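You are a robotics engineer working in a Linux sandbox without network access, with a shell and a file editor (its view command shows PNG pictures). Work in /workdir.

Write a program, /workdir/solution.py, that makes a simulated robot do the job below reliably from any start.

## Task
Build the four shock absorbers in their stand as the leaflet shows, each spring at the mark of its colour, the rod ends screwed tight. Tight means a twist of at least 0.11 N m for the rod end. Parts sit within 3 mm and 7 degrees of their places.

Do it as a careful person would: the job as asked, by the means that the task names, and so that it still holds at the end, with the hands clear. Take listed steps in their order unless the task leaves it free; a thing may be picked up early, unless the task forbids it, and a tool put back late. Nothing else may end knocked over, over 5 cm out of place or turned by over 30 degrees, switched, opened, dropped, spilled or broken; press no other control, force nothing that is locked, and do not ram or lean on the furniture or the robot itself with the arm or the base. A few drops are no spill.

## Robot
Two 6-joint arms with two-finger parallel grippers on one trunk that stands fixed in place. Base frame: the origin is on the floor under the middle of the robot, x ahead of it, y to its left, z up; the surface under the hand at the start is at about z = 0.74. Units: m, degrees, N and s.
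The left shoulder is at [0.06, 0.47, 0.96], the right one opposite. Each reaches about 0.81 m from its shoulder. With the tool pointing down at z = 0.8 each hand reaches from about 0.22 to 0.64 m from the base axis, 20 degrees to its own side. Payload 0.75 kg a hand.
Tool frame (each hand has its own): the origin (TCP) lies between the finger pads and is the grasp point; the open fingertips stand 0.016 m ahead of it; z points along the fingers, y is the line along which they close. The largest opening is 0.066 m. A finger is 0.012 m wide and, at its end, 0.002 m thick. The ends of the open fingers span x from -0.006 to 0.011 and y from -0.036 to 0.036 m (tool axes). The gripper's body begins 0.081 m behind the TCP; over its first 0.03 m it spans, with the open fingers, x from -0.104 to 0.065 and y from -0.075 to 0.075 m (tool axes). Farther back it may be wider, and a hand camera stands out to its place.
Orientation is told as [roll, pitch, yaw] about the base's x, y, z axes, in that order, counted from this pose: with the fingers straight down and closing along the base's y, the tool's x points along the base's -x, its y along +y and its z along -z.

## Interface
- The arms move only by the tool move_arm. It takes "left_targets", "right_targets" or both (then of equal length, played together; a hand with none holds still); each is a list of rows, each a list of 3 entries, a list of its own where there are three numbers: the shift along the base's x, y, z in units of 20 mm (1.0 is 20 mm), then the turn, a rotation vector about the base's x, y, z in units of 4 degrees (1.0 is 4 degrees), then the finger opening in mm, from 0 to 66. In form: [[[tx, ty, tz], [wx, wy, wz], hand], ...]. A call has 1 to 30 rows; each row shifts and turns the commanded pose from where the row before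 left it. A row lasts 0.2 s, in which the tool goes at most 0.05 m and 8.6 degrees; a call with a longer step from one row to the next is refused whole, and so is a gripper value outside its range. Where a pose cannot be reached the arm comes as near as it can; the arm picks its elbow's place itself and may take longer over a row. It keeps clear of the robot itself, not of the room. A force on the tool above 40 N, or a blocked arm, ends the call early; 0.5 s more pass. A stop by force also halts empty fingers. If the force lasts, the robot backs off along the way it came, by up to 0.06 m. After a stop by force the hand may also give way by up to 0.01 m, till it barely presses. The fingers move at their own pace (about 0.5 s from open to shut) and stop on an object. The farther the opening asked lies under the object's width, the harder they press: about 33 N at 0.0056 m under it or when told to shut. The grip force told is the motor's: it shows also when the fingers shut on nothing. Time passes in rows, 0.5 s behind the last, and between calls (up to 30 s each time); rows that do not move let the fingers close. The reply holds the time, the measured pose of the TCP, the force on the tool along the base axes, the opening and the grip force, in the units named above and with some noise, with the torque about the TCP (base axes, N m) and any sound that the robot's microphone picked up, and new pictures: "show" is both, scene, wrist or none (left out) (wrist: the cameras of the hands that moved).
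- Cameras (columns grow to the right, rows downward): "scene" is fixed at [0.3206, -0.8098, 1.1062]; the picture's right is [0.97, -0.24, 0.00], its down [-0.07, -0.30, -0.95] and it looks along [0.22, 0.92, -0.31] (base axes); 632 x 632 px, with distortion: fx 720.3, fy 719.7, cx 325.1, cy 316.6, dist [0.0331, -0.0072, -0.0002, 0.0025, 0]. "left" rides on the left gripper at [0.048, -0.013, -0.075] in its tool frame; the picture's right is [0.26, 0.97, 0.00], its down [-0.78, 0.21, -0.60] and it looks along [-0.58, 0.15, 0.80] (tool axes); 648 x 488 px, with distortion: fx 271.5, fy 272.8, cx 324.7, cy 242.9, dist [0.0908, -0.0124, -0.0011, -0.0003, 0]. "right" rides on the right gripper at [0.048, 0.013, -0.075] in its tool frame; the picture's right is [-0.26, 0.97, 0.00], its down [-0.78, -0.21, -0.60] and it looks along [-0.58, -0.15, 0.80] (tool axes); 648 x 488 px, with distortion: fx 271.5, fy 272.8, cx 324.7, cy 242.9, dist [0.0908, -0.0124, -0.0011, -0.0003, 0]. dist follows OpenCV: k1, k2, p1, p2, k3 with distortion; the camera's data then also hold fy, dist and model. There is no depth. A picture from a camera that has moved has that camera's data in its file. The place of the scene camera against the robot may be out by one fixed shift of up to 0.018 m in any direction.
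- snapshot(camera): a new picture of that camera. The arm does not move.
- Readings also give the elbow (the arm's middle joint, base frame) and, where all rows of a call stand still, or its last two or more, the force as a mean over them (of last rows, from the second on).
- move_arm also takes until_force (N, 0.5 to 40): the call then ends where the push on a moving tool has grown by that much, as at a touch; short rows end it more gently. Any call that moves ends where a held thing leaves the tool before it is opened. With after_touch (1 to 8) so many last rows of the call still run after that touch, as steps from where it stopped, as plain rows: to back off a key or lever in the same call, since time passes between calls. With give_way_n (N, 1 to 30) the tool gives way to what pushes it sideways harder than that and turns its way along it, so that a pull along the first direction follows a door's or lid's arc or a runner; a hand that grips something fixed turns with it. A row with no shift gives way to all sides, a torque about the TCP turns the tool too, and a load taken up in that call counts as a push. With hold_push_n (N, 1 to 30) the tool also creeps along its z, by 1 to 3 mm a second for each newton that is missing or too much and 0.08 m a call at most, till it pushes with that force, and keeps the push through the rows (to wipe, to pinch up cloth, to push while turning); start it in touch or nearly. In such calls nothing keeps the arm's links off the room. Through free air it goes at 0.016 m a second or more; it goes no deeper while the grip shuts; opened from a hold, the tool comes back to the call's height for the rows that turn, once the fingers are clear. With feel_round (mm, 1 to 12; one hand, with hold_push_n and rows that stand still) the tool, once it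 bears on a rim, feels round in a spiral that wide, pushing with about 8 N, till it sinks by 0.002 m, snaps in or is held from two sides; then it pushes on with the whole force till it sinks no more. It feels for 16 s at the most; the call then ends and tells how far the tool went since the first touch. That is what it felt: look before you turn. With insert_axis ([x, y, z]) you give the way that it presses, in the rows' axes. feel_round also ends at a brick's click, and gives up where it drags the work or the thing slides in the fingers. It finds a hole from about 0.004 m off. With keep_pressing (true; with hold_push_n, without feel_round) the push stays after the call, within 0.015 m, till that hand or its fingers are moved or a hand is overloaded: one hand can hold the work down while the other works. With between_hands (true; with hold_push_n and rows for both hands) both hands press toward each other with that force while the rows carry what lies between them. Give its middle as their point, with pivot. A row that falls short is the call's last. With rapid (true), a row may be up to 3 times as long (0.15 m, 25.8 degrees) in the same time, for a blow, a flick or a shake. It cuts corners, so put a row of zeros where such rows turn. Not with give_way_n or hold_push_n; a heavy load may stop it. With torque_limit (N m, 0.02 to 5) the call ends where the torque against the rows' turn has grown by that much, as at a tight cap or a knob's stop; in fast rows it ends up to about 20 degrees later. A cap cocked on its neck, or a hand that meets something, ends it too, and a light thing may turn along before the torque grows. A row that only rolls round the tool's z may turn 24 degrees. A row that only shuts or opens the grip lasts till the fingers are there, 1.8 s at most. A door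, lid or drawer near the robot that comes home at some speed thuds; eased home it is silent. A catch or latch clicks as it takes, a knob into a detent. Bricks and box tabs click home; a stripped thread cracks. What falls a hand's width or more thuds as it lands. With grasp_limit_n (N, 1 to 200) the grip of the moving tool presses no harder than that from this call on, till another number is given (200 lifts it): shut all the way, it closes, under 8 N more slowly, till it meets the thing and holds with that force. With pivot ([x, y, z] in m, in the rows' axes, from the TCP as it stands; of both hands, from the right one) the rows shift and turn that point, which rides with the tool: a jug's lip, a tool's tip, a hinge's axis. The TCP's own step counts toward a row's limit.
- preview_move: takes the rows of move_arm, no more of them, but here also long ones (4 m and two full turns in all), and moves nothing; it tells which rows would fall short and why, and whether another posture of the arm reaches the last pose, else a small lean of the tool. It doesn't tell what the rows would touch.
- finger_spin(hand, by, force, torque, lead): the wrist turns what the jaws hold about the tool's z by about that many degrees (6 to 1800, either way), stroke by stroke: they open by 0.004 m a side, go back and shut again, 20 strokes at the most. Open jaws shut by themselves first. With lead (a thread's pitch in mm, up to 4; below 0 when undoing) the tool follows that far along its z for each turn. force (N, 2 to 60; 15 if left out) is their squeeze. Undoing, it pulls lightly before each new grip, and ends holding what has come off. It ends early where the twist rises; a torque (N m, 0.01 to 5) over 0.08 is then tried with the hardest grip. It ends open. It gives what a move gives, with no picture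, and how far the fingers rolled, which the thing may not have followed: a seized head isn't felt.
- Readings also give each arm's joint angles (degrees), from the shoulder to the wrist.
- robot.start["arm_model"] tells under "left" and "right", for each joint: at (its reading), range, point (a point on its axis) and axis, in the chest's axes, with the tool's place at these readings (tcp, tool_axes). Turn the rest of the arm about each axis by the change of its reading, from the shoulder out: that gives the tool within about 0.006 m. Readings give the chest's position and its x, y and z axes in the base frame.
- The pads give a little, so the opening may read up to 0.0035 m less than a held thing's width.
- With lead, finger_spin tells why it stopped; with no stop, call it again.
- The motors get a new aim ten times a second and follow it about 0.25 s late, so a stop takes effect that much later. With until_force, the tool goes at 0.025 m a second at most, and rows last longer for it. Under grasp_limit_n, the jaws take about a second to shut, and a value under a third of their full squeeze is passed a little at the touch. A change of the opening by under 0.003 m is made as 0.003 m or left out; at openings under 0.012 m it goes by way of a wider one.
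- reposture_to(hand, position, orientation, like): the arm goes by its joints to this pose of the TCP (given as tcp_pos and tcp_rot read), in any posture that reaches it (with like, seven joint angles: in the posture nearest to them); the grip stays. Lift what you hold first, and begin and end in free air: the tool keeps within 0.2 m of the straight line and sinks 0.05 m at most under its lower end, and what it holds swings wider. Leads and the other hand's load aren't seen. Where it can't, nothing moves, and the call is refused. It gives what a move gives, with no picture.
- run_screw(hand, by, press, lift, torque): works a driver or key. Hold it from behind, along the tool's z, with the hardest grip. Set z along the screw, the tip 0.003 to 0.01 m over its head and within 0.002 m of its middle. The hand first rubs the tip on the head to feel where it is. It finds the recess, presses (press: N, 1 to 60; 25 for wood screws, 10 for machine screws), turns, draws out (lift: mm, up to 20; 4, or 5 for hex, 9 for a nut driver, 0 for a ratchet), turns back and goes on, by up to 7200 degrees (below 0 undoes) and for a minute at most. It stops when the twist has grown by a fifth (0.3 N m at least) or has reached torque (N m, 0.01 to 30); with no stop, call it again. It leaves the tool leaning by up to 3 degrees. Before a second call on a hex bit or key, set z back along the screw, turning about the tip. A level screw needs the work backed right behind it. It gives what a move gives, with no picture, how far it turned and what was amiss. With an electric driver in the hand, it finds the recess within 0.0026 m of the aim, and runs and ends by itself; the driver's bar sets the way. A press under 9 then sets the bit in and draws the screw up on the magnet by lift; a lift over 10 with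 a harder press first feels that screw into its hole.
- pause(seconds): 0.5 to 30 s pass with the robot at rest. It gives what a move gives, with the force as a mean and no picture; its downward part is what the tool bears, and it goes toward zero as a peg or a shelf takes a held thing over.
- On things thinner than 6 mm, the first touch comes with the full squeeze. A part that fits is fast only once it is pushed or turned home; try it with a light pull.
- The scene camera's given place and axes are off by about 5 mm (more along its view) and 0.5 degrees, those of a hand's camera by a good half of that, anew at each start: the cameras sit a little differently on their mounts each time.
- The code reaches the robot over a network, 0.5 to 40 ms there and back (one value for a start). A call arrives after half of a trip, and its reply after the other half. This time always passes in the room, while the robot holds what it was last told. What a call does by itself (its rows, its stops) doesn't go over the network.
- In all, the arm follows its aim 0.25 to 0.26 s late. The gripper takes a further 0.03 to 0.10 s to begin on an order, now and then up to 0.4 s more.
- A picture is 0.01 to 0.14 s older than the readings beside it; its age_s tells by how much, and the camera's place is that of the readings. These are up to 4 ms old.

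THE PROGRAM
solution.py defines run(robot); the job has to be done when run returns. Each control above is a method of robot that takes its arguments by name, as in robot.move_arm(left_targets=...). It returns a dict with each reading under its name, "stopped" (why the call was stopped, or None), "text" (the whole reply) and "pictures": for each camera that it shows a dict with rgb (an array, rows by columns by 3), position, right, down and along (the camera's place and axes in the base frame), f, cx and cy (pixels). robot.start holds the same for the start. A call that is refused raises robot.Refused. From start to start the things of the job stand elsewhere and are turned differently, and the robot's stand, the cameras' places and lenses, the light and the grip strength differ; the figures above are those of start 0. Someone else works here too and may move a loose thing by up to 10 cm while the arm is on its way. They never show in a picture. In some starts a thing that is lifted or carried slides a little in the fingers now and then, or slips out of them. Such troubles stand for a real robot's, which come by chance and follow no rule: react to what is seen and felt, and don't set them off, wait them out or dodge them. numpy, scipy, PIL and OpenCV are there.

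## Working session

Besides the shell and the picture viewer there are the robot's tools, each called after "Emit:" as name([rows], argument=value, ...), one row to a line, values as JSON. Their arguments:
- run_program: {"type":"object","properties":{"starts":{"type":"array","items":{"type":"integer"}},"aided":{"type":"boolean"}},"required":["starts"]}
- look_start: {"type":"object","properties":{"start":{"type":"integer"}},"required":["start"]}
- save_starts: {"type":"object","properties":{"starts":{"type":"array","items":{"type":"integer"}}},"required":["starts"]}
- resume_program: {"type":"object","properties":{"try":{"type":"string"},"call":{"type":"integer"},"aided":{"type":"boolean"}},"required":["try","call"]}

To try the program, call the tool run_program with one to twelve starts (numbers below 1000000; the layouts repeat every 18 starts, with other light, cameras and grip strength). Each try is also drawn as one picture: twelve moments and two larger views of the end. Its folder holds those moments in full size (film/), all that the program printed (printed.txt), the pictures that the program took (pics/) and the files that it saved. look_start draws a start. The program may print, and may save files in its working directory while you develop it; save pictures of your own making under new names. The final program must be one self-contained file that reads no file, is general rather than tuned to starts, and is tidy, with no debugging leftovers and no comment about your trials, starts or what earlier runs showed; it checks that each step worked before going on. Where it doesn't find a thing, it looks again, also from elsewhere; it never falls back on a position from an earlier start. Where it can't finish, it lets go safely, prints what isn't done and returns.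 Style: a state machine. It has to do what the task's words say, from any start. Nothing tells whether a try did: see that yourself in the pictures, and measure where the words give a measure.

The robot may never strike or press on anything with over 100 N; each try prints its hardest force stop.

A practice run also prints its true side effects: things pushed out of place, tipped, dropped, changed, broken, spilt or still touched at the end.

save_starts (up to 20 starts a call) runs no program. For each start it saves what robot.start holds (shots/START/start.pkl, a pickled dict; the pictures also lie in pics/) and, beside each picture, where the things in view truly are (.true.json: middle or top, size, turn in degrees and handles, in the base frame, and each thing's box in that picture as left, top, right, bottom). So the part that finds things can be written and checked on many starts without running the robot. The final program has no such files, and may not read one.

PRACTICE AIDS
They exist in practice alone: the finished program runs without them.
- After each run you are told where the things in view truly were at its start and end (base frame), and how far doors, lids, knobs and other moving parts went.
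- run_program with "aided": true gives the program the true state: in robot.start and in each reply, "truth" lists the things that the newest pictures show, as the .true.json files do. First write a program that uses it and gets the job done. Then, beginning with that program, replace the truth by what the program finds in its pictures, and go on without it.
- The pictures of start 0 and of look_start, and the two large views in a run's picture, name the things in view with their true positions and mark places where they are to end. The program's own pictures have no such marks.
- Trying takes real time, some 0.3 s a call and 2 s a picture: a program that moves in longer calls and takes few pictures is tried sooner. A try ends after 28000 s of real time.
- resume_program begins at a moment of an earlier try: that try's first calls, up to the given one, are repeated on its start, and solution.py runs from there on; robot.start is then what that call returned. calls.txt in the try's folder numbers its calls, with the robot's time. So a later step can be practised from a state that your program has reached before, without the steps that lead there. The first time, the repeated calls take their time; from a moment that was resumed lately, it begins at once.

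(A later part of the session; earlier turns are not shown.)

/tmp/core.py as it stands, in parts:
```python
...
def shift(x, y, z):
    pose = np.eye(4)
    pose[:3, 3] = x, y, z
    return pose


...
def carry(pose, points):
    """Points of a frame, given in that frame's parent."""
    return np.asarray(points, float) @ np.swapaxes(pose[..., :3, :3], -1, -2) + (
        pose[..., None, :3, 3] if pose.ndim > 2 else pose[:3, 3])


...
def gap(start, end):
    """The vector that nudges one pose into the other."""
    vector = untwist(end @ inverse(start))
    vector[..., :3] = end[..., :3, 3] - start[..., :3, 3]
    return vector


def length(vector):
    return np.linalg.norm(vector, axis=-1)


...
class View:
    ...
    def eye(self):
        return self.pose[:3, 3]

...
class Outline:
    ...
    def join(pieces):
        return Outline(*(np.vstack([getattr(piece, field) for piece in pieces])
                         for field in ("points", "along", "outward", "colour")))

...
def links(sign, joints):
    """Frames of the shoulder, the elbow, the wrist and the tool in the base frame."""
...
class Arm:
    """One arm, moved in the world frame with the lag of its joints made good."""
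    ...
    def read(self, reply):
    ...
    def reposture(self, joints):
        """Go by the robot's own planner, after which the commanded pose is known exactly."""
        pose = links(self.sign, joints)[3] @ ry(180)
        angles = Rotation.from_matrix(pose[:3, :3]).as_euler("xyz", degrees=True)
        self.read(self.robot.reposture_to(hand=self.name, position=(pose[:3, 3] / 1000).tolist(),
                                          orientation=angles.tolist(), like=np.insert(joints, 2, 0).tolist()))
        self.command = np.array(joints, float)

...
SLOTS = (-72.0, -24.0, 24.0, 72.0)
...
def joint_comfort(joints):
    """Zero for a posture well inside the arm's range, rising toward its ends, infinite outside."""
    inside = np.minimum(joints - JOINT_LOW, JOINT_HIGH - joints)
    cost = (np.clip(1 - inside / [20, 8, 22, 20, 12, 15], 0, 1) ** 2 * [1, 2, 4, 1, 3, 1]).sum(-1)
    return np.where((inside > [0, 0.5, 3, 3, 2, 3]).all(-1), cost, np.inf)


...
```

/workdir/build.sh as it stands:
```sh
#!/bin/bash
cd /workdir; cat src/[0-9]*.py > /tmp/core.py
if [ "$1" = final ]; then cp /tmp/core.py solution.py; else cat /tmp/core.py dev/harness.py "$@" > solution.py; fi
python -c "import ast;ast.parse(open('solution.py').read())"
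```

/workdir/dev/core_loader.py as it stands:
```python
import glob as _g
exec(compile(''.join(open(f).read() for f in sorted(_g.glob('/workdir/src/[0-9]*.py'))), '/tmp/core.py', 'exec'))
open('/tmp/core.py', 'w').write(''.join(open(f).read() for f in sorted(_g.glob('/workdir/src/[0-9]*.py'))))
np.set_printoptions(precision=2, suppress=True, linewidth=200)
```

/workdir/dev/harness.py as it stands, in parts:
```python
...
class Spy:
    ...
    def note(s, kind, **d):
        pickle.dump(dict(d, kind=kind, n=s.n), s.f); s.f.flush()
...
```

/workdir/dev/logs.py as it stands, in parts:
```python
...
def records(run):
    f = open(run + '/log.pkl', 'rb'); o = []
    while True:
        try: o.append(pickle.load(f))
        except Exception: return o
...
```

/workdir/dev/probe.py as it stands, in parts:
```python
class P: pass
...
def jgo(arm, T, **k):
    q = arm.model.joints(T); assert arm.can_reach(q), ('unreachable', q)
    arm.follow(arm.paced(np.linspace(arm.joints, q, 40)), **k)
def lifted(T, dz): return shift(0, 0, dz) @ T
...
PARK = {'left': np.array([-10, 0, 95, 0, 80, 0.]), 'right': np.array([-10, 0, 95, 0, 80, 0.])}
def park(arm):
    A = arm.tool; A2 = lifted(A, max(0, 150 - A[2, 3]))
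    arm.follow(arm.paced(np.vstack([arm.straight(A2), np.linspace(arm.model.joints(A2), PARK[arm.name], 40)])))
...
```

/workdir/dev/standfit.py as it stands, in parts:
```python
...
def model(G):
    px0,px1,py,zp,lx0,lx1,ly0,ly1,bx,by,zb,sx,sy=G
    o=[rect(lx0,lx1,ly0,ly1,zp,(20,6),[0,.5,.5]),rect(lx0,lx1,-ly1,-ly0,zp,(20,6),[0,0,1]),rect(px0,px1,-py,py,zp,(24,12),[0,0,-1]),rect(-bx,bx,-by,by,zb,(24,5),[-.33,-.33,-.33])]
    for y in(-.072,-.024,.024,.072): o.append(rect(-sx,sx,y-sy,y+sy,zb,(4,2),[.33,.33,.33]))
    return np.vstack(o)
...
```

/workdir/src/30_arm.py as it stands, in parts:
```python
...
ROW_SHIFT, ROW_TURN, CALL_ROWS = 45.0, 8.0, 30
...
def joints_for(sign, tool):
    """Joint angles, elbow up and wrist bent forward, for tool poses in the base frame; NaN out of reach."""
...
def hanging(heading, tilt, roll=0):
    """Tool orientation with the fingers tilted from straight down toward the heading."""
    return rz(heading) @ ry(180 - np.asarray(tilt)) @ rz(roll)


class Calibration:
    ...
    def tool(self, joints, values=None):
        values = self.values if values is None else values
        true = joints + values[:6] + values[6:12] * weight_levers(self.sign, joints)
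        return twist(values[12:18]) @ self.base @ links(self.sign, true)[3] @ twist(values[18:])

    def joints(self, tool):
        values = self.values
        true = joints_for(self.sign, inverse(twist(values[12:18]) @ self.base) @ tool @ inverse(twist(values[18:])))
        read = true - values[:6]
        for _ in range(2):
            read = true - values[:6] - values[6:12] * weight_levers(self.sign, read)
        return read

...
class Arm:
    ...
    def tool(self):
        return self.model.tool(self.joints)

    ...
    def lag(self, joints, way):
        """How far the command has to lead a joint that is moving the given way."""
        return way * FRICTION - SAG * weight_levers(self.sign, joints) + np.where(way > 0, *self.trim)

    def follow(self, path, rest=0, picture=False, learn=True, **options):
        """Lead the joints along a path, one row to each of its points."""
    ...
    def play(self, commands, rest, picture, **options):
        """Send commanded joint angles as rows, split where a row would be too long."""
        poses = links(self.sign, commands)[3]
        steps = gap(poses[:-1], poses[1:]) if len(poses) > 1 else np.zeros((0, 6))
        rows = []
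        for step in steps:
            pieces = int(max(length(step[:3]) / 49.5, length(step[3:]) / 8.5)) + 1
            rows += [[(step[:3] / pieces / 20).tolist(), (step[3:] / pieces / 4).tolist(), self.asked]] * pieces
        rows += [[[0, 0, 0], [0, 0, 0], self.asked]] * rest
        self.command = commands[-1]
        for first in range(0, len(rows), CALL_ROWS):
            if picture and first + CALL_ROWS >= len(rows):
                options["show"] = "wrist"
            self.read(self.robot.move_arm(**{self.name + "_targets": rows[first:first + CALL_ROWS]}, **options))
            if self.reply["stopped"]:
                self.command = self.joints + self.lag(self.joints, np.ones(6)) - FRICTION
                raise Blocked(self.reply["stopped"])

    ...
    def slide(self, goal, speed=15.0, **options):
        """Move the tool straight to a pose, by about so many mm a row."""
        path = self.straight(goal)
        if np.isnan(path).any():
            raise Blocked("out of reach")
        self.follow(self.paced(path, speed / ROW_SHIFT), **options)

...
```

```bash
cd /workdir && cat > /tmp/x.py <<'E'
exec(open('/workdir/dev/logs.py').read())
np.set_printoptions(precision=2,suppress=True,linewidth=220)
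for run in ('013_start0',):
  prev=None
  for r in records('/workdir/runs/'+run):
    if r['kind']=='call': last=r['rep']
    if r['kind']=='m' and r['trial'] in (0,2,9,8):
        h=r['hand']; sg=1 if h=='right' else -1; r['qr']=np.delete(last[h+'_joint angles'],2)
        if not(prev and prev['trial']==r['trial']): print('RIT'[r['k']],r['q'])
        print('c',r['c'],'lag',r['c']-r['qr'],r['e'],gap(links(sg,r['q'])[3],links(sg,r['c'])[3]))
        prev=r; t=last['clock']
E
python /tmp/x.py
```

```text
R [ 54.17  49.46  57.04 -24.15  49.22  47.74]
c [ 54.15  48.98  56.45 -24.23  49.43  47.68] lag [ 0.05 -0.52 -0.55 -0.23  0.13  0.08] [-1.11  0.19 -3.8 ] [ 2.17 -1.92  9.13 -0.63 -0.62  0.02]
c [ 54.15  48.98  56.45 -24.23  49.43  47.68] lag [-0.15 -0.42 -0.15 -0.13 -0.17  0.18] [-1.79 -1.64 -0.99] [ 2.87 -0.12  6.33 -0.6  -0.52  0.22]
c [ 54.15  48.98  56.45 -24.23  49.43  47.68] lag [-0.15 -0.32 -0.65 -0.23  0.03 -0.12] [-2.94 -0.62 -3.01] [ 3.97 -1.12  8.33 -0.58 -0.74 -0.02]
c [ 54.15  48.98  56.45 -24.23  49.43  47.68] lag [-0.15 -0.32 -0.75 -0.13  0.13  0.08] [-2.83 -0.69 -3.11] [ 3.87 -1.02  8.43 -0.74 -0.68  0.17]
c [ 54.15  48.98  56.45 -24.23  49.43  47.68] lag [-0.05 -0.32 -0.45 -0.33  0.33  0.18] [-1.68 -1.63 -1.48] [ 2.77 -0.22  6.83 -0.32 -0.51  0.28]
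c [ 54.15  48.98  56.45 -24.23  49.43  47.68] lag [-0.25 -0.32 -0.35 -0.43 -0.17  0.18] [-3.15 -1.54 -1.41] [ 4.17 -0.22  6.73 -0.58 -0.74  0.18]
c [ 54.15  48.98  56.45 -24.23  49.43  47.68] lag [-0.05 -0.12 -1.25 -0.23  0.43 -0.02] [-3.28  0.68 -3.72] [ 4.27 -2.42  9.03 -0.61 -0.83  0.08]
T [ 47.1   36.16  79.88 -20.72  42.    44.08]
c [ 46.89  35.88  79.8  -21.    41.66  44.13] lag [-0.21 -0.32 -0.   -0.3  -0.44  0.13] [-1.38 -0.6  -1.12] [ 3.11  0.21  4.02 -0.4  -0.61  0.02]
c [ 46.73  35.87  79.57 -20.83  41.82  43.79] lag [-0.27 -0.33 -0.23 -0.33 -0.48  0.09] [-1.02  0.97 -1.93] [ 4.09 -0.7   5.93 -0.62 -0.76  0.03]
c [ 46.72  35.96  79.   -20.63  42.27  43.53] lag [ 0.12 -0.44 -0.   -0.33 -0.23  0.33] [3.25 0.4  0.89] [ 0.91 -1.17  5.07 -0.37 -0.52  0.02]
c [ 47.02  35.69  79.69 -20.95  41.98  44.13] lag [-0.28 -0.71  0.39 -0.35 -0.52  0.23] [-1.6  -2.36 -0.73] [ 2.46  1.23  5.78 -0.51 -0.68  0.08]
c [ 46.7   35.51  79.86 -20.78  41.89  43.72] lag [-0.1  -0.89  0.16 -0.38 -0.41  0.22] [ 0.05  1.28 -2.74] [ 2.36 -0.    8.5  -0.65 -0.85  0.03]
c [ 46.81  35.44  79.41 -20.63  42.41  43.58] lag [-0.29 -0.96 -0.29 -0.23 -0.39  0.08] [-2.42  1.19 -3.26] [ 4.72 -1.09 11.74 -0.99 -1.07  0.1 ]
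c [ 46.7   35.63  78.37 -20.26  43.16  43.01] lag [-0.1  -0.77 -0.13 -0.26 -0.24  0.21] [ 2.05 -0.12  2.86] [ 2.74 -1.07  8.91 -0.65 -0.85  0.03]
T [  52.38   46.41   61.36  -21.38   49.85 -134.1 ]
c [  52.17   45.79   61.78  -22.07   49.32 -133.52] lag [-0.23 -0.61  0.38 -0.57 -0.38  0.58] [-1.56  2.76 -1.54] [ 3.3  -1.5   5.36  0.46 -0.82 -0.32]
c [  51.86   45.4    62.21  -21.94   49.17 -133.86] lag [-0.24 -1.    0.31 -0.54 -0.53  0.44] [-1.01 -0.33 -4.41] [ 4.26 -1.26  9.7   0.79 -1.03 -0.27]
c [  51.8    45.29   61.54  -21.67   49.87 -134.31] lag [-0.2  -1.11  0.54 -0.57 -0.43  0.49] [ 1.28 -0.1  -0.51] [ 2.97 -1.13 10.2   0.71 -1.05 -0.32]
c [  51.91   45.09   61.82  -21.74   49.84 -134.14] lag [-0.09 -1.31  0.22 -0.64 -0.26  0.66] [-0.14 -1.38 -3.15] [ 3.09  0.17 13.31  1.02 -1.17 -0.27]
c [  51.99   45.15   61.08  -21.57   50.5  -134.38] lag [-0.11 -1.15 -0.22 -0.57 -0.2   0.62] [-0.69 -1.41 -1.59] [ 3.74  1.56 14.86  1.16 -1.33 -0.33]
c [  52.03   45.4    60.29  -21.42   51.01 -134.59] lag [-0.17 -0.9   0.29 -0.52 -0.49  0.51] [0.49 2.37 5.29] [ 3.32 -0.73  9.65  0.79 -1.03 -0.27]
c [  51.91   45.26   61.62  -21.73   49.87 -134.16] lag [-0.09 -1.04 -0.08 -0.53 -0.23  0.54] [ 0.15 -1.88 -2.75] [ 3.14  1.1  12.36  0.94 -1.19 -0.22]
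R [ 47.53  52.67  48.85   9.26  51.3  -18.8 ]
c [ 47.37  51.99  49.13   9.65  51.07 -19.13] lag [-0.13 -0.71  0.33  0.35 -0.33 -0.23] [ 1.24 -1.05  0.  ] [ 1.17  0.07  6.53  0.65 -0.29  0.02]
c [ 47.37  51.99  49.13   9.65  51.07 -19.13] lag [-0.13 -0.71  0.23  0.45 -0.13 -0.33] [ 1.56 -1.03 -0.09] [ 0.87  0.07  6.63  0.56 -0.24  0.12]
c [ 47.37  51.99  49.13   9.65  51.07 -19.13] lag [-0.03 -1.21  0.93  0.25 -0.43 -0.03] [ 2.95 -0.42 -1.19] [-0.53 -0.53  7.73  0.56 -0.24 -0.08]
c [ 47.37  51.99  49.13   9.65  51.07 -19.13] lag [-0.13 -1.21  1.23  0.45 -0.73 -0.23] [ 2.16  0.04 -0.4 ] [ 0.27 -1.03  6.93  0.69 -0.21 -0.13]
c [ 47.37  51.99  49.13   9.65  51.07 -19.13] lag [-0.43 -0.51 -0.87  0.35  0.57 -0.43] [-1.92 -0.55 -4.4 ] [ 4.27 -0.43 10.93  0.65 -0.49  0.02]
c [ 47.37  51.99  49.13   9.65  51.07 -19.13] lag [-0.33 -0.61 -0.67  0.55  0.07 -0.53] [-2.15 -2.08 -4.84] [ 4.47  0.97 11.33  1.05 -0.6   0.07]
c [ 47.37  51.99  49.13   9.65  51.07 -19.13] lag [-0.03 -0.61 -0.17 -0.05 -0.03  0.07] [ 1.37 -2.21 -1.39] [ 0.97  1.27  7.93  0.53 -0.52 -0.02]
```

```bash
cd /workdir && cat > dev/p5.py <<'E'
RESUME = None
def setup(spy):
    st = P(); st.arms = {h: Arm(spy, h, shift(-486, -11, -749)) for h in ('left', 'right')}
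    for a in st.arms.values(): a.reposture(PARK[a.name])
    return st
def stage(st, spy, L, R, ck):
    L.reposture(np.array([0, 0, 100, 0, 80, 0.])); R.reposture(np.array([10, 45, 60, -25, 50, 130.]))
    def go(steps, tag, **opt):
        rows = [[(np.array(s[:3]) / 20).tolist(), (np.array(s[3:]) / 4).tolist(), 66] for s in steps]
        rep = spy.move_arm(left_targets=rows, right_targets=rows, **opt)
        for a in (L, R): a.read(rep)
        spy.note('m', tag=tag, g=[gap(links(a.sign, a.command)[3], links(a.sign, a.joints)[3]) for a in (L, R)], q=[np.delete(rep[h + '_joint angles'], 2) - a.command for h, a in st.arms.items()], t=rep['clock'])
    Z = np.zeros(6); Y = np.eye(6)[1]; D = np.array([1, 1, -2, 0, 0, 0.]); W = np.array([0, 0, 0, 1, 1, 1.])
    for i in range(7): go([6 * Y, Z, -6 * Y, Z], 'y6')
    for i in range(7): go([30 * Y, Z, -30 * Y, Z], 'y30')
    for i in range(7): go([-12 * D, Z, 12 * D, Z], 'd12')
    for i in range(7): go([-12 * D, Z] + [1.5 * D] * 8 + [Z], 'd12slow')
    for i in range(7): go([2 * W, Z, -2 * W, Z], 'w2')
    for i in range(7): go([-12 * D + 2 * W, Z, 12 * D - 2 * W, Z], 'dw')
    for i in range(7): go([-12 * D + 2 * W, Z, 6 * D - 2 * W, Z] + [1.5 * D] * 4 + [Z], 'dw,d')
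    for i in range(7): go([-12 * D, Z] + [1.5 * D] * 8 + [Z], 'give', give_way_n=30)
E
./build.sh dev/probe.py dev/p5.py
```

```text
(no output)
```

Emit:
run_program(starts=[0], aided=true)

```text
start 0: the program ran to its end; ended at 109 s after 60 calls; force stops 0; side effects: none; picture: runs/014_start0/film.png
truly, at the start (base frame, m): shock damper middle [0.489, 0.146, 0.766], turned -90.0 degrees; preload collar middle [0.389, 0.193, 0.753], turned -85.0 degrees; coil spring middle [0.572, -0.075, 0.778], turned -75.0 degrees; spring cup middle [0.386, 0.033, 0.756], turned 118.0 degrees; shock damper middle [0.489, 0.194, 0.766], turned -90.0 degrees; preload collar middle [0.561, 0.03, 0.753], turned 138.0 degrees; coil spring middle [0.552, -0.172, 0.778], turned -90.0 degrees; spring cup middle [0.354, -0.019, 0.756], turned -120.0 degrees; shock damper middle [0.489, 0.242, 0.766], turned -90.0 degrees; preload collar middle [0.393, 0.247, 0.753], turned 37.0 degrees; coil spring middle [0.552, -0.22, 0.778], turned -90.0 degrees; spring cup middle [0.622, -0.211, 0.756], turned -2.0 degrees; shock damper middle [0.489, 0.29, 0.766], turned -90.0 degrees; preload collar middle [0.372, 0.29, 0.753], turned -90.0 degrees; coil spring middle [0.525, -0.285, 0.778], turned 163.0 degrees; spring cup middle [0.478, -0.342, 0.747], turned -9.0 degrees
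truly, at the end (base frame, m): shock damper middle [0.489, 0.146, 0.766], turned -90.0 degrees; preload collar middle [0.389, 0.193, 0.753], turned -85.0 degrees; coil spring middle [0.572, -0.075, 0.778], turned -75.0 degrees; spring cup middle [0.386, 0.033, 0.756], turned 118.0 degrees; shock damper middle [0.489, 0.194, 0.766], turned -90.0 degrees; preload collar middle [0.561, 0.03, 0.753], turned 138.0 degrees; coil spring middle [0.552, -0.172, 0.778], turned -90.0 degrees; spring cup middle [0.354, -0.019, 0.756], turned -120.0 degrees; shock damper middle [0.489, 0.242, 0.766], turned -90.0 degrees; preload collar middle [0.393, 0.247, 0.753], turned 37.0 degrees; coil spring middle [0.552, -0.22, 0.778], turned -90.0 degrees; spring cup middle [0.622, -0.211, 0.756], turned -2.0 degrees; shock damper middle [0.489, 0.29, 0.766], turned -90.0 degrees; preload collar middle [0.372, 0.29, 0.753], turned -90.0 degrees; coil spring middle [0.525, -0.285, 0.778], turned 163.0 degrees; spring cup middle [0.478, -0.342, 0.747], turned -9.0 degrees
CK setup 2
CK end 60
```

```bash
cd /workdir && cat > /tmp/x.py <<'E'
exec(open('/workdir/dev/logs.py').read())
np.set_printoptions(precision=1,suppress=True,linewidth=220)
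p=None
for r in records(sorted(glob.glob('/workdir/runs/*'))[-1]):
    if r['kind']=='m':
        print(r['tag'],'%.1f'%r['t'],r['g'][0],r['q'][0],'|',r['g'][1],r['q'][1])
E
python /tmp/x.py
```

```text
y6 8.4 [-1.3  0.6 -4.3  0.1  0.7 -0. ] [-0.1  0.4  0.4 -0.1 -0.1 -0.1] | [ -4.2   2.1 -10.9  -0.1   1.5  -0.3] [0.3 0.8 0.2 0.2 0.7 0.2]
y6 9.8 [-1.6  1.  -5.   0.1  0.7 -0. ] [-0.2  0.4  0.6 -0.1 -0.2 -0.2] | [ -3.    2.  -10.   -0.1   1.3  -0.3] [0.2 0.8 0.  0.1 0.5 0.3]
y6 11.1 [-1.7  1.3 -5.   0.   0.7  0. ] [-0.2  0.4  0.6 -0.1 -0.2 -0.3] | [ -3.    1.1 -10.3  -0.1   1.3  -0.3] [0.2 0.8 0.1 0.1 0.5 0.2]
y6 12.4 [-1.7  1.1 -5.1 -0.   0.7  0. ] [-0.2  0.4  0.6  0.  -0.2 -0.2] | [ -3.3   1.8 -11.    0.    1.3  -0.3] [0.2 0.8 0.2 0.1 0.3 0.4]
y6 13.8 [-1.7  2.2 -5.2  0.   0.8 -0. ] [-0.3  0.4  0.6  0.  -0.1 -0.4] | [ -4.    1.8 -11.6  -0.2   1.5  -0.3] [0.3 0.8 0.2 0.1 0.6 0.2]
y6 15.1 [-2.4  3.2 -5.1 -0.   1.   0. ] [-0.5  0.4  0.5  0.   0.1 -0.5] | [ -4.2   1.3 -11.6  -0.3   1.6  -0.3] [0.2 0.9 0.1 0.1 0.8 0.1]
y6 16.5 [-2.1  2.3 -4.9 -0.   1.  -0. ] [-0.3  0.4  0.5  0.   0.1 -0.4] | [ -3.3   1.3 -10.6  -0.3   1.6  -0.3] [ 0.2  1.  -0.3  0.2  0.9  0. ]
y30 17.8 [-1.6  1.4 -5.3  0.   0.8 -0.1] [-0.2  0.4  0.5  0.   0.  -0.3] | [ -0.4  -5.4 -17.5  -0.3   1.8  -0.7] [-0.4  2.1 -1.1  0.3  0.8 -0.3]
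y30 19.1 [-1.6  1.6 -5.3  0.   0.8 -0.1] [-0.2  0.4  0.5  0.  -0.1 -0.4] | [ -1.8  -1.7 -18.7  -0.3   2.   -0.6] [-0.1  2.1 -0.9  0.1  1.   0.1]
y30 20.5 [-1.5  1.  -5.3  0.   0.8 -0.1] [-0.1  0.5  0.5  0.  -0.1 -0.3] | [ -0.5  -2.8 -19.8  -0.3   2.   -0.6] [-0.2  2.5 -1.4  0.2  1.  -0.2]
y30 21.8 [-1.3 -1.2 -5.1  0.   0.8 -0.2] [ 0.2  0.5  0.5  0.  -0.1  0. ] | [ -1.4  -4.7 -21.5  -0.4   2.3  -0.6] [-0.4  2.5 -1.2  0.3  0.9 -0.3]
y30 23.2 [-2.3  0.9 -5.3  0.   1.1 -0.1] [-0.1  0.5  0.5  0.   0.2 -0.3] | [  1.3  -2.9 -16.8  -0.3   1.8  -0.6] [-0.2  2.5 -2.   0.3  1.3 -0.4]
y30 24.5 [-2.   0.8 -5.3  0.   1.  -0.1] [-0.1  0.5  0.5  0.   0.1 -0.3] | [ -1.3  -1.  -21.2  -0.4   1.9  -0.6] [ 0.   2.5 -1.   0.   0.8  0.3]
y30 25.8 [-2.1  0.2 -5.2  0.   1.  -0.1] [ 0.   0.4  0.5  0.   0.1 -0.2] | [ -4.8  -2.4 -26.8  -0.5   2.6  -0.6] [-0.1  2.4  0.  -0.1  0.4  0.4]
d12 27.2 [ 0.7  2.4 -2.8 -0.   0.3  0.1] [-0.4  0.4  0.1  0.  -0.1 -0.3] | [ -6.3  -2.7 -13.2  -0.1   1.8  -0.3] [-0.2  0.4  1.2  0.2  0.1 -0.1]
d12 28.5 [ 1.3  0.6 -2.8 -0.   0.3 -0. ] [-0.1  0.5 -0.1  0.  -0.1 -0.1] | [ -7.5  -2.4 -12.8  -0.1   1.7  -0.3] [-0.1  0.1  1.8  0.1 -0.1  0.1]
d12 29.9 [ 0.8  0.3 -2.7  0.   0.3 -0. ] [ 0.   0.5  0.   0.  -0.1  0. ] | [ -5.9  -1.2 -14.3  -0.1   1.8  -0.3] [0.  0.6 1.1 0.2 0.1 0.1]
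d12 31.2 [-1.   0.9 -2.9 -0.   0.3  0.1] [-0.1  0.1  0.4  0.  -0.2 -0.1] | [ -4.6   0.2 -12.7  -0.1   1.6  -0.2] [0.1 0.8 0.6 0.3 0.2 0. ]
d12 32.5 [-2.4  0.9 -2.3 -0.   0.6 -0. ] [-0.2  0.   0.4  0.   0.3 -0.2] | [ -4.3  -4.  -11.9  -0.2   1.9  -0.3] [-0.3  0.7  0.4  0.5  0.6 -0.6]
d12 33.9 [-4.2  2.1  0.1 -0.   0.3  0.1] [-0.3 -0.6  0.6  0.   0.3 -0.3] | [ -6.5  -0.1 -12.   -0.1   1.8  -0.3] [0.1 0.4 0.9 0.2 0.5 0. ]
d12 35.2 [-3.6  1.8 -0.8 -0.   0.2  0.1] [-0.3 -0.5  0.7  0.   0.1 -0.3] | [ -6.4   1.  -13.2  -0.1   1.7  -0.3] [0.2 0.5 1.1 0.1 0.3 0.3]
d12slow 37.9 [-0.8 -1.2 -2.7 -0.   0.6 -0. ] [0.2 0.3 0.1 0.  0.2 0.1] | [ -3.8  -2.3 -12.4  -0.1   1.7  -0.4] [-0.2  0.9  0.2  0.3  0.5 -0.2]
d12slow 40.7 [-0.5 -1.  -0.3 -0.   0.3 -0. ] [ 0.2  0.1 -0.1  0.   0.3  0.1] | [ -6.5  -3.4 -11.7  -0.1   1.8  -0.4] [-0.2  0.3  1.2  0.3  0.3 -0.1]
d12slow 43.4 [-0.4 -0.9 -1.8 -0.   0.3 -0. ] [0.1 0.2 0.2 0.  0.  0.1] | [ -6.5  -2.2 -11.7  -0.1   1.8  -0.4] [-0.1  0.3  1.1  0.2  0.4  0. ]
d12slow 46.2 [-1.6 -0.3 -1.2  0.   0.3 -0. ] [ 0.1 -0.1  0.3  0.   0.1  0. ] | [ -6.   -2.2 -12.1  -0.1   1.7  -0.4] [-0.1  0.4  1.   0.3  0.4  0. ]
d12slow 48.9 [-1.  -0.7 -0.5  0.   0.3 -0. ] [0.1 0.  0.1 0.  0.2 0. ] | [ -3.5  -2.5 -10.9  -0.2   1.6  -0.3] [-0.2  0.8  0.1  0.5  0.7 -0.4]
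d12slow 51.6 [-1.  -1.6 -1.7  0.   0.3 -0.1] [0.3 0.1 0.2 0.  0.1 0.2] | [ -5.8  -1.5 -10.8  -0.1   1.7  -0.4] [0.  0.4 0.9 0.3 0.6 0. ]
d12slow 54.4 [-0.5 -1.1 -0.7 -0.   0.3 -0. ] [0.2 0.1 0.  0.  0.3 0.1] | [ -5.3  -3.4 -10.   -0.1   1.7  -0.4] [-0.3  0.3  0.8  0.4  0.5 -0.3]
w2 55.7 [ 0.7  0.  -8.   0.2  1.7 -0. ] [ 0.1  1.5 -0.3 -0.2  0.5  0.1] | [-2.7 -2.2 -8.5 -0.1  1.  -0.3] [-0.2  0.5  0.4  0.2  0.1  0. ]
w2 57.1 [ 0.9 -0.4 -8.3  0.2  1.6 -0. ] [ 0.2  1.5 -0.2 -0.2  0.4  0.2] | [-2.  -2.  -7.5 -0.1  1.2 -0.1] [-0.2  0.6 -0.1  0.5  0.5 -0.6]
w2 58.4 [ 0.2 -0.2 -8.5  0.2  1.7 -0. ] [ 0.1  1.5 -0.1 -0.2  0.4  0.1] | [-1.  -1.6 -8.1  0.1  0.9 -0.2] [-0.2  0.7 -0.1  0.4  0.2 -0.3]
w2 59.7 [ 0.6 -1.5 -8.8  0.4  1.6 -0.1] [ 0.4  1.5  0.  -0.4  0.3  0.3] | [-2.1 -1.  -9.7  0.3  1.1 -0.3] [-0.2  0.7  0.1  0.5  0.1 -0.1]
w2 61.1 [ 0.1  0.2 -8.8  0.3  1.7  0.3] [ 0.1  1.4  0.  -0.3  0.3  0.4] | [-2.5 -0.7 -9.9  0.2  1.2 -0.2] [-0.1  0.7  0.1  0.6  0.3 -0.3]
w2 62.4 [-0.   0.1 -8.9  0.1  1.7  0.3] [ 0.1  1.4  0.  -0.1  0.3  0.3] | [ -2.8  -1.4 -10.7   0.1   1.2  -0.3] [-0.1  0.7  0.3  0.3  0.1  0. ]
w2 63.8 [-0.7 -0.4 -8.8  0.2  1.6 -0. ] [ 0.1  1.2  0.2 -0.2  0.2  0.1] | [ -2.1  -1.2 -10.2   0.2   1.1  -0.1] [-0.2  0.8  0.2  0.5  0.  -0.2]
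dw 65.1 [-0.3 -0.8  0.2  0.4  0.5  0.2] [ 0.3  0.3 -0.4 -0.4  0.7  0.5] | [-4.  -2.1 -9.1 -0.   1.4 -0.2] [-0.2  0.4  0.6  0.5  0.3 -0.4]
dw 66.4 [ 0.9 -1.  -2.6  0.4  0.4  0.1] [ 0.4  0.6 -0.2 -0.4  0.1  0.5] | [ -6.8  -0.6 -10.8   0.1   1.6   0.2] [-0.1 -0.1  1.8  0.7 -0.3 -0.6]
dw 67.8 [ 0.6 -0.3 -3.6 -0.   0.3  0. ] [ 0.1  0.4  0.2  0.  -0.3  0. ] | [ -6.    1.2 -11.8  -0.    1.8   0.2] [ 0.1  0.3  1.1  0.6  0.2 -0.6]
dw 69.1 [-0.  -0.9 -2.7  0.   0.5 -0.1] [0.1 0.4 0.  0.  0.1 0. ] | [ -5.1   0.4 -12.3   0.    1.6   0. ] [ 0.   0.5  1.   0.5  0.  -0.2]
dw 70.4 [-0.9  0.3 -1.5 -0.   0.4  0.2] [-0.1  0.1  0.1  0.   0.2  0.1] | [ -1.8   1.4 -11.9  -0.    1.4  -0.1] [ 0.1  1.2 -0.4  0.5  0.5 -0.3]
dw 71.8 [-0.9  3.8 -1.8 -0.   0.3  0.1] [-0.6  0.1  0.2  0.   0.1 -0.6] | [ -4.4   0.4 -13.3  -0.2   1.6  -0.1] [ 0.1  0.9  0.5  0.2  0.3 -0.1]
dw 73.1 [ 0.1  4.5 -1.7 -0.   0.5  0.1] [-0.7  0.4 -0.1  0.   0.3 -0.7] | [ -6.   -0.2 -12.4  -0.    1.5   0.2] [ 0.   0.2  1.6  0.4 -0.4 -0.3]
dw,d 75.5 [-1.1  1.6 -1.8 -0.   0.4  0.1] [-0.2  0.1  0.2  0.   0.1 -0.2] | [ -5.7  -3.2 -12.6  -0.1   1.8  -0.3] [-0.2  0.5  0.9  0.5  0.3 -0.3]
dw,d 77.8 [-1.  -0.4 -2.5  0.3  0.4 -0. ] [ 0.2  0.2  0.2 -0.3  0.1  0.2] | [ -5.   -2.8 -11.7   0.1   1.5  -0.2] [-0.3  0.3  1.2  0.5 -0.3 -0.3]
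dw,d 80.1 [-1.3 -0.5 -0.5  0.   0.4 -0.1] [0.1 0.1 0.  0.  0.4 0. ] | [ -5.5  -3.6 -11.6  -0.1   1.4  -0.4] [-0.3  0.2  1.4  0.1 -0.1  0. ]
dw,d 82.5 [-1.   0.2 -1.4 -0.   0.6  0.1] [-0.1  0.2  0.   0.   0.4  0. ] | [ -6.4  -2.4 -11.3   0.1   1.7  -0.3] [-0.2  0.2  1.4  0.5  0.  -0.3]
dw,d 84.8 [-0.9 -0.7 -2.4  0.   0.5 -0.2] [ 0.1  0.3  0.1  0.   0.2 -0.1] | [ -5.4  -2.5 -11.3  -0.1   1.6  -0.4] [-0.2  0.3  1.1  0.3  0.2  0. ]
dw,d 87.2 [-1.3 -0.4 -1.9 -0.   0.3 -0. ] [0.  0.  0.4 0.  0.  0. ] | [ -5.1  -2.  -10.8   0.    1.3  -0.2] [-0.2  0.2  1.3  0.2 -0.3  0.1]
dw,d 89.5 [-1.7 -1.2 -0.8  0.1  0.7 -0.2] [ 0.2  0.1  0.  -0.1  0.6  0. ] | [ -6.7  -2.8 -11.8  -0.1   1.7  -0.1] [-0.2  0.1  1.5  0.4  0.  -0.4]
give 92.2 [-2.4 -2.8 -0.5  0.1  0.4  0.1] [ 0.5 -0.2  0.3  0.   0.3  0.5] | [ -6.3  -2.6 -11.4  -0.    1.7  -0.1] [-0.2  0.2  1.3  0.4  0.1 -0.4]
give 95.0 [-2.4 -2.3 -1.   0.1  0.5  0.1] [ 0.4 -0.1  0.3 -0.1  0.3  0.4] | [ -6.5  -2.9 -11.6  -0.1   1.7  -0.1] [-0.2  0.2  1.4  0.4  0.1 -0.4]
give 97.7 [-2.5 -2.4 -0.3  0.1  0.3 -0. ] [ 0.4 -0.2  0.3 -0.1  0.3  0.5] | [ -6.6  -2.9 -10.7  -0.    1.7  -0.1] [-0.2  0.   1.5  0.4  0.  -0.4]
give 100.5 [-2.2 -2.2 -0.8  0.1  0.4 -0. ] [ 0.4 -0.1  0.3 -0.1  0.2  0.4] | [ -6.1  -3.2 -11.3  -0.1   1.6  -0.2] [-0.3  0.2  1.3  0.4  0.  -0.4]
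give 103.2 [-2.3 -2.6 -0.8  0.1  0.4 -0. ] [ 0.5 -0.2  0.3 -0.1  0.2  0.5] | [ -6.7  -2.8 -11.3  -0.1   1.7  -0.1] [-0.2  0.1  1.5  0.4  0.1 -0.4]
give 105.9 [-2.2 -2.3 -0.7  0.1  0.3 -0. ] [ 0.4 -0.2  0.3 -0.1  0.2  0.4] | [ -6.5  -3.5 -11.3  -0.1   1.7  -0.1] [-0.3  0.2  1.4  0.4  0.1 -0.5]
give 108.7 [-2.4 -2.4 -0.4  0.1  0.3  0.1] [ 0.5 -0.2  0.3 -0.1  0.3  0.5] | [ -6.2  -2.8 -11.1  -0.1   1.7  -0.1] [-0.2  0.2  1.3  0.4  0.1 -0.4]
```

```bash
cd /workdir && python - <<'E'
s=open('src/30_arm.py').read()
s=s.replace('''            self.read(self.robot.move_arm(**{self.name + "_targets": rows[first:first + CALL_ROWS]}, **options))''','''            self.read(self.robot.move_arm(**{self.name + "_targets": rows[first:first + CALL_ROWS]}, **options))''')
s=s.replace('''        self.command = commands[-1]
        for first''','''        self.command = commands[-1]
        if len(steps):
            options.setdefault("give_way_n", 30)
        for first''')
open('src/30_arm.py','w').write(s)
E
cat > dev/p4.py <<'E'
RESUME = None
def setup(spy):
    st = P(); st.arms = {h: Arm(spy, h, shift(-486, -11, -749)) for h in ('left', 'right')}
    for a in st.arms.values(): a.reposture(PARK[a.name])
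    return st
def pjac(a, point):
    p = carry(a.tool, point); return np.array([(carry(a.model.tool(a.joints + .01 * e), point) - p) / .01 for e in np.eye(6)]).T
def stepA(a, goal, point, ztol, rest=1):
    e = carry(goal, point) - carry(a.tool, point); J = pjac(a, point); d = np.zeros(6)
    if abs(e[2]) < ztol: d[[0, 2]] = np.linalg.solve(J[:2][:, [0, 2]], e[:2])
    else: d[:3] = np.linalg.solve(J[:, :3], e)
    a.follow([a.joints + d], rest=rest)
def stepS(a, goal, point, ztol, rest=1):
    a.follow([a.model.joints(goal)], rest=rest)
def stage(st, spy, L, R, ck):
    v = int(spy.start['left_tcp_pos'][0] * 1e4) + int(spy.start['left_tcp_pos'][1] * 1e4)
    rng = np.random.default_rng(v); point = np.array([4.4, 0, 18.])
    for trial in range(12):
        a = (L, R)[trial // 6]; s = a.sign; k = trial % 3
        if trial == 6: park(L)
        while True:
            G = shift(0, rng.choice(SLOTS), 110) @ hanging(s * rng.uniform(10, 70), rng.uniform(25, 40), rng.choice([0, 180]))
            if np.isfinite(joint_comfort(a.model.joints(G))) and np.isfinite(joint_comfort(a.model.joints(lifted(G, 50)))): break
        jgo(a, lifted(G, 50)); a.slide(lifted(G, 12), 12, rest=1)
        if k < 2:
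            E = [carry(a.tool, point) - carry(lifted(G, 12), point)]
            for z in (7, 4, 2, 2, 2, 2, 2, 2, 0, -2, -4):
                (stepA, stepS)[k](a, lifted(G, z), point, 0.8); E.append(carry(a.tool, point) - carry(lifted(G, z), point))
                spy.note('m', k=k, hand=a.name, z=z, e=E[-1], q=a.joints.copy(), c=a.command.copy(), G=G, trial=trial)
        else:
          q = a.model.joints(G); sink = a.model.joints(lifted(G, -5)) - q; way = np.where(sink > 0, 1., -1.)
          back = -way * np.array([.2, .35, .45, .3, .3, .3])
          aim = links(s, q + a.lag(q, way))[3]; E = []
          for i in range(7):
            c = joints_for(s, aim); b = c + back - 2 * way * np.array([.15, .9, .46, .25, .3, .15])
            a.play(np.array([a.command, b, b, (b + 3 * c) / 4, c]), 1, False)
            e = carry(a.tool, point) - carry(G, point); E.append(e)
            spy.note('m', k=k, hand=a.name, e=e, q=a.joints.copy(), c=a.command.copy(), G=G, trial=trial, z=0)
            aim = shift(*-e) @ aim
          for z in (2, 4, 8):
            a.play(np.array([a.command, joints_for(s, shift(*e) @ shift(0, 0, -z) @ aim)]), 1, False); E.append(carry(a.tool, point) - carry(G, point) - e + [0, 0, z])
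        print('ASI'[k], a.name[0], ' '.join('%.1f' % length(e[:2]) for e in E), '| z', ' '.join('%.1f' % e[2] for e in E), gap(G, a.tool)[3:])
E
./build.sh dev/probe.py dev/p4.py
```

```text
(no output)
```

Emit:
run_program(starts=[0,2], aided=true)

```text
start 0: the program ran to its end; ended at 219 s after 156 calls; force stops 0; side effects: none; picture: runs/015_start0/film.png
truly, at the start (base frame, m): shock damper middle [0.489, 0.146, 0.766], turned -90.0 degrees; preload collar middle [0.389, 0.193, 0.753], turned -85.0 degrees; coil spring middle [0.572, -0.075, 0.778], turned -75.0 degrees; spring cup middle [0.386, 0.033, 0.756], turned 118.0 degrees; shock damper middle [0.489, 0.194, 0.766], turned -90.0 degrees; preload collar middle [0.561, 0.03, 0.753], turned 138.0 degrees; coil spring middle [0.552, -0.172, 0.778], turned -90.0 degrees; spring cup middle [0.354, -0.019, 0.756], turned -120.0 degrees; shock damper middle [0.489, 0.242, 0.766], turned -90.0 degrees; preload collar middle [0.393, 0.247, 0.753], turned 37.0 degrees; coil spring middle [0.552, -0.22, 0.778], turned -90.0 degrees; spring cup middle [0.622, -0.211, 0.756], turned -2.0 degrees; shock damper middle [0.489, 0.29, 0.766], turned -90.0 degrees; preload collar middle [0.372, 0.29, 0.753], turned -90.0 degrees; coil spring middle [0.525, -0.285, 0.778], turned 163.0 degrees; spring cup middle [0.478, -0.342, 0.747], turned -9.0 degrees
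truly, at the end (base frame, m): shock damper middle [0.489, 0.146, 0.766], turned -90.0 degrees; preload collar middle [0.389, 0.193, 0.753], turned -85.0 degrees; coil spring middle [0.572, -0.075, 0.778], turned -75.0 degrees; spring cup middle [0.386, 0.033, 0.756], turned 118.0 degrees; shock damper middle [0.489, 0.194, 0.766], turned -90.0 degrees; preload collar middle [0.561, 0.03, 0.753], turned 138.0 degrees; coil spring middle [0.552, -0.172, 0.778], turned -90.0 degrees; spring cup middle [0.354, -0.019, 0.756], turned -120.0 degrees; shock damper middle [0.489, 0.242, 0.766], turned -90.0 degrees; preload collar middle [0.393, 0.247, 0.753], turned 37.0 degrees; coil spring middle [0.552, -0.22, 0.778], turned -90.0 degrees; spring cup middle [0.622, -0.211, 0.756], turned -2.0 degrees; shock damper middle [0.489, 0.29, 0.766], turned -90.0 degrees; preload collar middle [0.372, 0.29, 0.753], turned -90.0 degrees; coil spring middle [0.525, -0.285, 0.778], turned 163.0 degrees; spring cup middle [0.478, -0.342, 0.747], turned -9.0 degrees
CK setup 2
A l 0.7 0.5 0.6 0.5 0.7 0.7 0.3 0.8 1.0 1.3 0.5 1.2 | z 1.5 -0.8 -0.2 -1.0 -0.9 -0.0 -1.1 0.2 -0.5 1.3 1.5 0.5 [ 0.6   0.45 -0.07]
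S l 1.2 0.4 0.3 0.7 0.8 1.0 0.8 0.4 0.4 0.4 0.4 1.2 | z -0.7 -0.6 0.8 -0.3 -1.7 1.4 1.7 -1.3 1.2 -0.3 0.4 -1.0 [ 0.12 -0.03 -0.22]
I l 0.0 0.6 0.1 0.2 0.5 0.7 0.4 0.3 0.7 0.4 | z 0.4 -1.4 0.7 -0.2 0.8 0.2 0.3 -0.2 -1.4 -0.8 [ 0.04  0.14 -0.21]
A l 0.4 1.1 0.6 0.5 0.3 1.5 0.3 1.5 0.8 1.8 0.3 0.5 | z 1.2 -1.8 0.6 1.2 -1.6 -1.5 -1.1 -1.5 1.4 -3.0 -0.0 2.2 [0.54 0.31 0.11]
S l 0.7 0.6 0.8 1.3 0.9 0.9 1.1 1.1 0.7 0.8 0.8 0.6 | z -2.8 0.4 0.9 0.7 0.8 0.8 2.3 2.7 0.8 -1.9 -0.3 2.0 [ 0.2  -0.12  0.08]
I l 0.8 0.2 1.1 0.8 0.4 0.3 0.7 0.3 0.5 0.7 | z 0.4 -0.2 0.6 -1.4 -1.0 1.7 -0.7 0.3 0.1 0.9 [-0.12 -0.15  0.31]
A r 1.4 0.5 0.5 0.6 2.0 0.8 0.2 0.3 0.6 0.6 1.1 0.8 | z 0.9 -0.4 1.4 -0.4 -2.9 -1.4 0.2 1.0 0.5 1.0 -1.7 0.2 [-0.73  1.04  0.13]
S r 1.7 0.4 0.8 1.2 0.7 0.8 0.4 0.8 0.2 0.2 0.5 1.8 | z 1.8 0.6 -1.0 -0.6 -1.1 0.7 1.1 -1.7 0.3 1.1 -0.2 -0.4 [0.02 0.19 0.14]
I r 1.4 0.6 0.8 0.4 0.4 1.2 0.5 0.6 0.9 1.0 | z 0.8 1.3 -0.4 -0.2 -0.7 0.7 -0.1 -0.1 -0.2 -0.9 [-0.03  0.08 -0.  ]
A r 1.3 0.3 0.2 0.7 0.7 1.1 0.8 0.2 1.5 0.8 0.8 0.5 | z 2.6 0.3 -1.9 0.6 0.7 0.5 -1.0 -1.0 -2.9 1.1 0.0 -0.4 [-0.76  0.79  0.34]
S r 1.6 0.3 1.2 1.4 1.2 1.0 1.4 0.8 0.7 0.8 0.4 1.4 | z 0.9 -0.4 0.4 2.1 -1.2 -0.4 -1.4 -0.2 1.0 -0.1 0.3 1.1 [ 0.25 -0.28 -0.17]
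I r 0.3 0.2 0.3 0.4 0.3 0.4 0.1 0.4 0.4 0.9 | z 0.4 -0.5 1.7 -1.4 -0.4 1.0 0.6 -0.3 0.0 -1.7 [ 0.19  0.19 -0.19]
CK end 156

start 2: the program ran to its end; ended at 224 s after 156 calls; force stops 0; side effects: none; picture: runs/015_start2/film.png
truly, at the start (base frame, m): shock damper middle [0.439, 0.146, 0.766], turned -90.0 degrees; preload collar middle [0.308, 0.012, 0.753], turned 11.0 degrees; coil spring middle [0.515, -0.042, 0.778], turned -107.0 degrees; spring cup middle [0.327, -0.094, 0.756], turned 4.0 degrees; shock damper middle [0.439, 0.194, 0.766], turned -90.0 degrees; preload collar middle [0.327, 0.116, 0.753], turned 14.0 degrees; coil spring middle [0.523, -0.102, 0.778], turned 124.0 degrees; spring cup middle [0.33, -0.135, 0.756], turned 120.0 degrees; shock damper middle [0.439, 0.242, 0.766], turned -90.0 degrees; preload collar middle [0.358, 0.246, 0.753], turned -42.0 degrees; coil spring middle [0.462, -0.21, 0.778], turned -129.0 degrees; spring cup middle [0.384, -0.225, 0.756], turned 57.0 degrees; shock damper middle [0.439, 0.29, 0.766], turned -90.0 degrees; preload collar middle [0.291, 0.271, 0.753], turned 79.0 degrees; coil spring middle [0.455, -0.314, 0.769], turned 5.0 degrees; spring cup middle [0.562, -0.314, 0.747], turned -42.0 degrees
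truly, at the end (base frame, m): shock damper middle [0.439, 0.146, 0.766], turned -90.0 degrees; preload collar middle [0.308, 0.012, 0.753], turned 11.0 degrees; coil spring middle [0.515, -0.042, 0.778], turned -107.0 degrees; spring cup middle [0.327, -0.094, 0.756], turned 4.0 degrees; shock damper middle [0.439, 0.194, 0.766], turned -90.0 degrees; preload collar middle [0.327, 0.116, 0.753], turned 14.0 degrees; coil spring middle [0.523, -0.102, 0.778], turned 124.0 degrees; spring cup middle [0.33, -0.135, 0.756], turned 120.0 degrees; shock damper middle [0.439, 0.242, 0.766], turned -90.0 degrees; preload collar middle [0.358, 0.246, 0.753], turned -42.0 degrees; coil spring middle [0.462, -0.21, 0.778], turned -129.0 degrees; spring cup middle [0.384, -0.225, 0.756], turned 57.0 degrees; shock damper middle [0.439, 0.29, 0.766], turned -90.0 degrees; preload collar middle [0.291, 0.271, 0.753], turned 79.0 degrees; coil spring middle [0.455, -0.314, 0.769], turned 5.0 degrees; spring cup middle [0.562, -0.314, 0.747], turned -42.0 degrees
CK setup 2
A l 0.7 0.8 1.6 0.3 0.5 1.3 1.2 1.6 1.0 1.0 0.4 0.3 | z 0.5 0.8 1.6 -0.4 -0.7 -2.0 -1.6 1.4 -0.8 -0.7 -0.5 0.2 [ 0.92  0.64 -0.28]
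S l 1.4 0.7 0.1 0.3 0.2 0.7 0.7 0.4 1.1 1.0 0.6 0.9 | z 1.4 -0.3 -0.5 0.8 -0.3 0.1 -0.5 -0.0 1.3 0.4 -1.0 0.2 [-0.04 -0.07  0.16]
I l 1.1 1.3 0.5 0.2 0.7 0.8 0.3 0.2 0.1 0.4 | z -0.5 1.2 -0.1 -0.5 0.1 -1.4 1.3 0.2 0.6 0.2 [0.01 0.19 0.03]
A l 1.2 0.6 1.1 0.2 0.2 0.7 0.4 0.3 0.5 0.1 0.5 0.6 | z -0.8 -0.4 0.6 -0.6 -0.2 -1.5 -0.5 -0.2 -0.8 -0.2 -0.1 0.7 [ 1.08  0.63 -0.05]
S l 1.9 0.7 1.3 1.2 1.1 0.7 1.0 1.1 1.2 0.8 0.1 1.1 | z 1.7 0.6 -1.2 -0.3 0.4 0.5 -0.3 -0.6 0.6 0.4 -0.6 0.9 [-0.2 -0.1  0.2]
I l 0.3 0.5 0.8 0.8 0.7 0.6 0.8 0.5 0.9 0.6 | z -1.1 0.4 -0.1 0.6 -0.3 -0.9 1.6 -0.8 -1.6 -0.2 [-0.16  0.08 -0.2 ]
A r 0.6 1.1 0.7 0.8 0.5 0.5 0.9 1.4 0.3 0.4 0.5 1.0 | z -0.8 1.0 0.1 -0.5 0.1 -1.0 -1.1 0.2 0.6 -0.1 1.1 -2.6 [-0.68  1.01 -0.11]
S r 1.2 1.5 1.1 1.6 1.0 0.6 1.4 1.2 1.3 1.0 0.9 0.7 | z 1.3 -2.6 0.4 -1.0 -2.5 3.2 3.9 3.1 3.2 -1.4 0.3 -1.5 [ 0.3  -0.03 -0.16]
I r 0.4 0.6 0.8 1.3 0.8 0.5 0.9 0.2 0.3 0.5 | z -0.2 0.4 -0.0 -0.2 -0.3 0.4 -1.7 1.7 1.6 1.6 [-0.15 -0.08 -0.11]
A r 0.8 2.2 1.6 0.9 0.8 1.2 1.8 0.2 0.3 1.2 3.3 0.8 | z 2.4 0.0 -2.3 1.7 2.1 2.9 -1.6 0.3 0.8 2.5 -5.7 -1.5 [-0.62  0.94 -0.2 ]
S r 1.8 1.5 0.9 0.5 0.8 0.7 1.4 1.3 0.2 1.8 0.4 0.7 | z 1.1 1.2 -0.1 -0.4 -1.8 -0.4 1.5 1.6 0.2 -3.8 0.2 1.9 [ 0.27 -0.03  0.15]
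I r 1.4 1.3 0.9 1.1 2.1 0.8 0.7 0.1 0.7 0.3 | z -4.0 2.4 -1.7 -0.2 3.5 -1.0 -0.5 0.8 -0.7 1.1 [-0.16 -0.11 -0.15]
CK end 156
```

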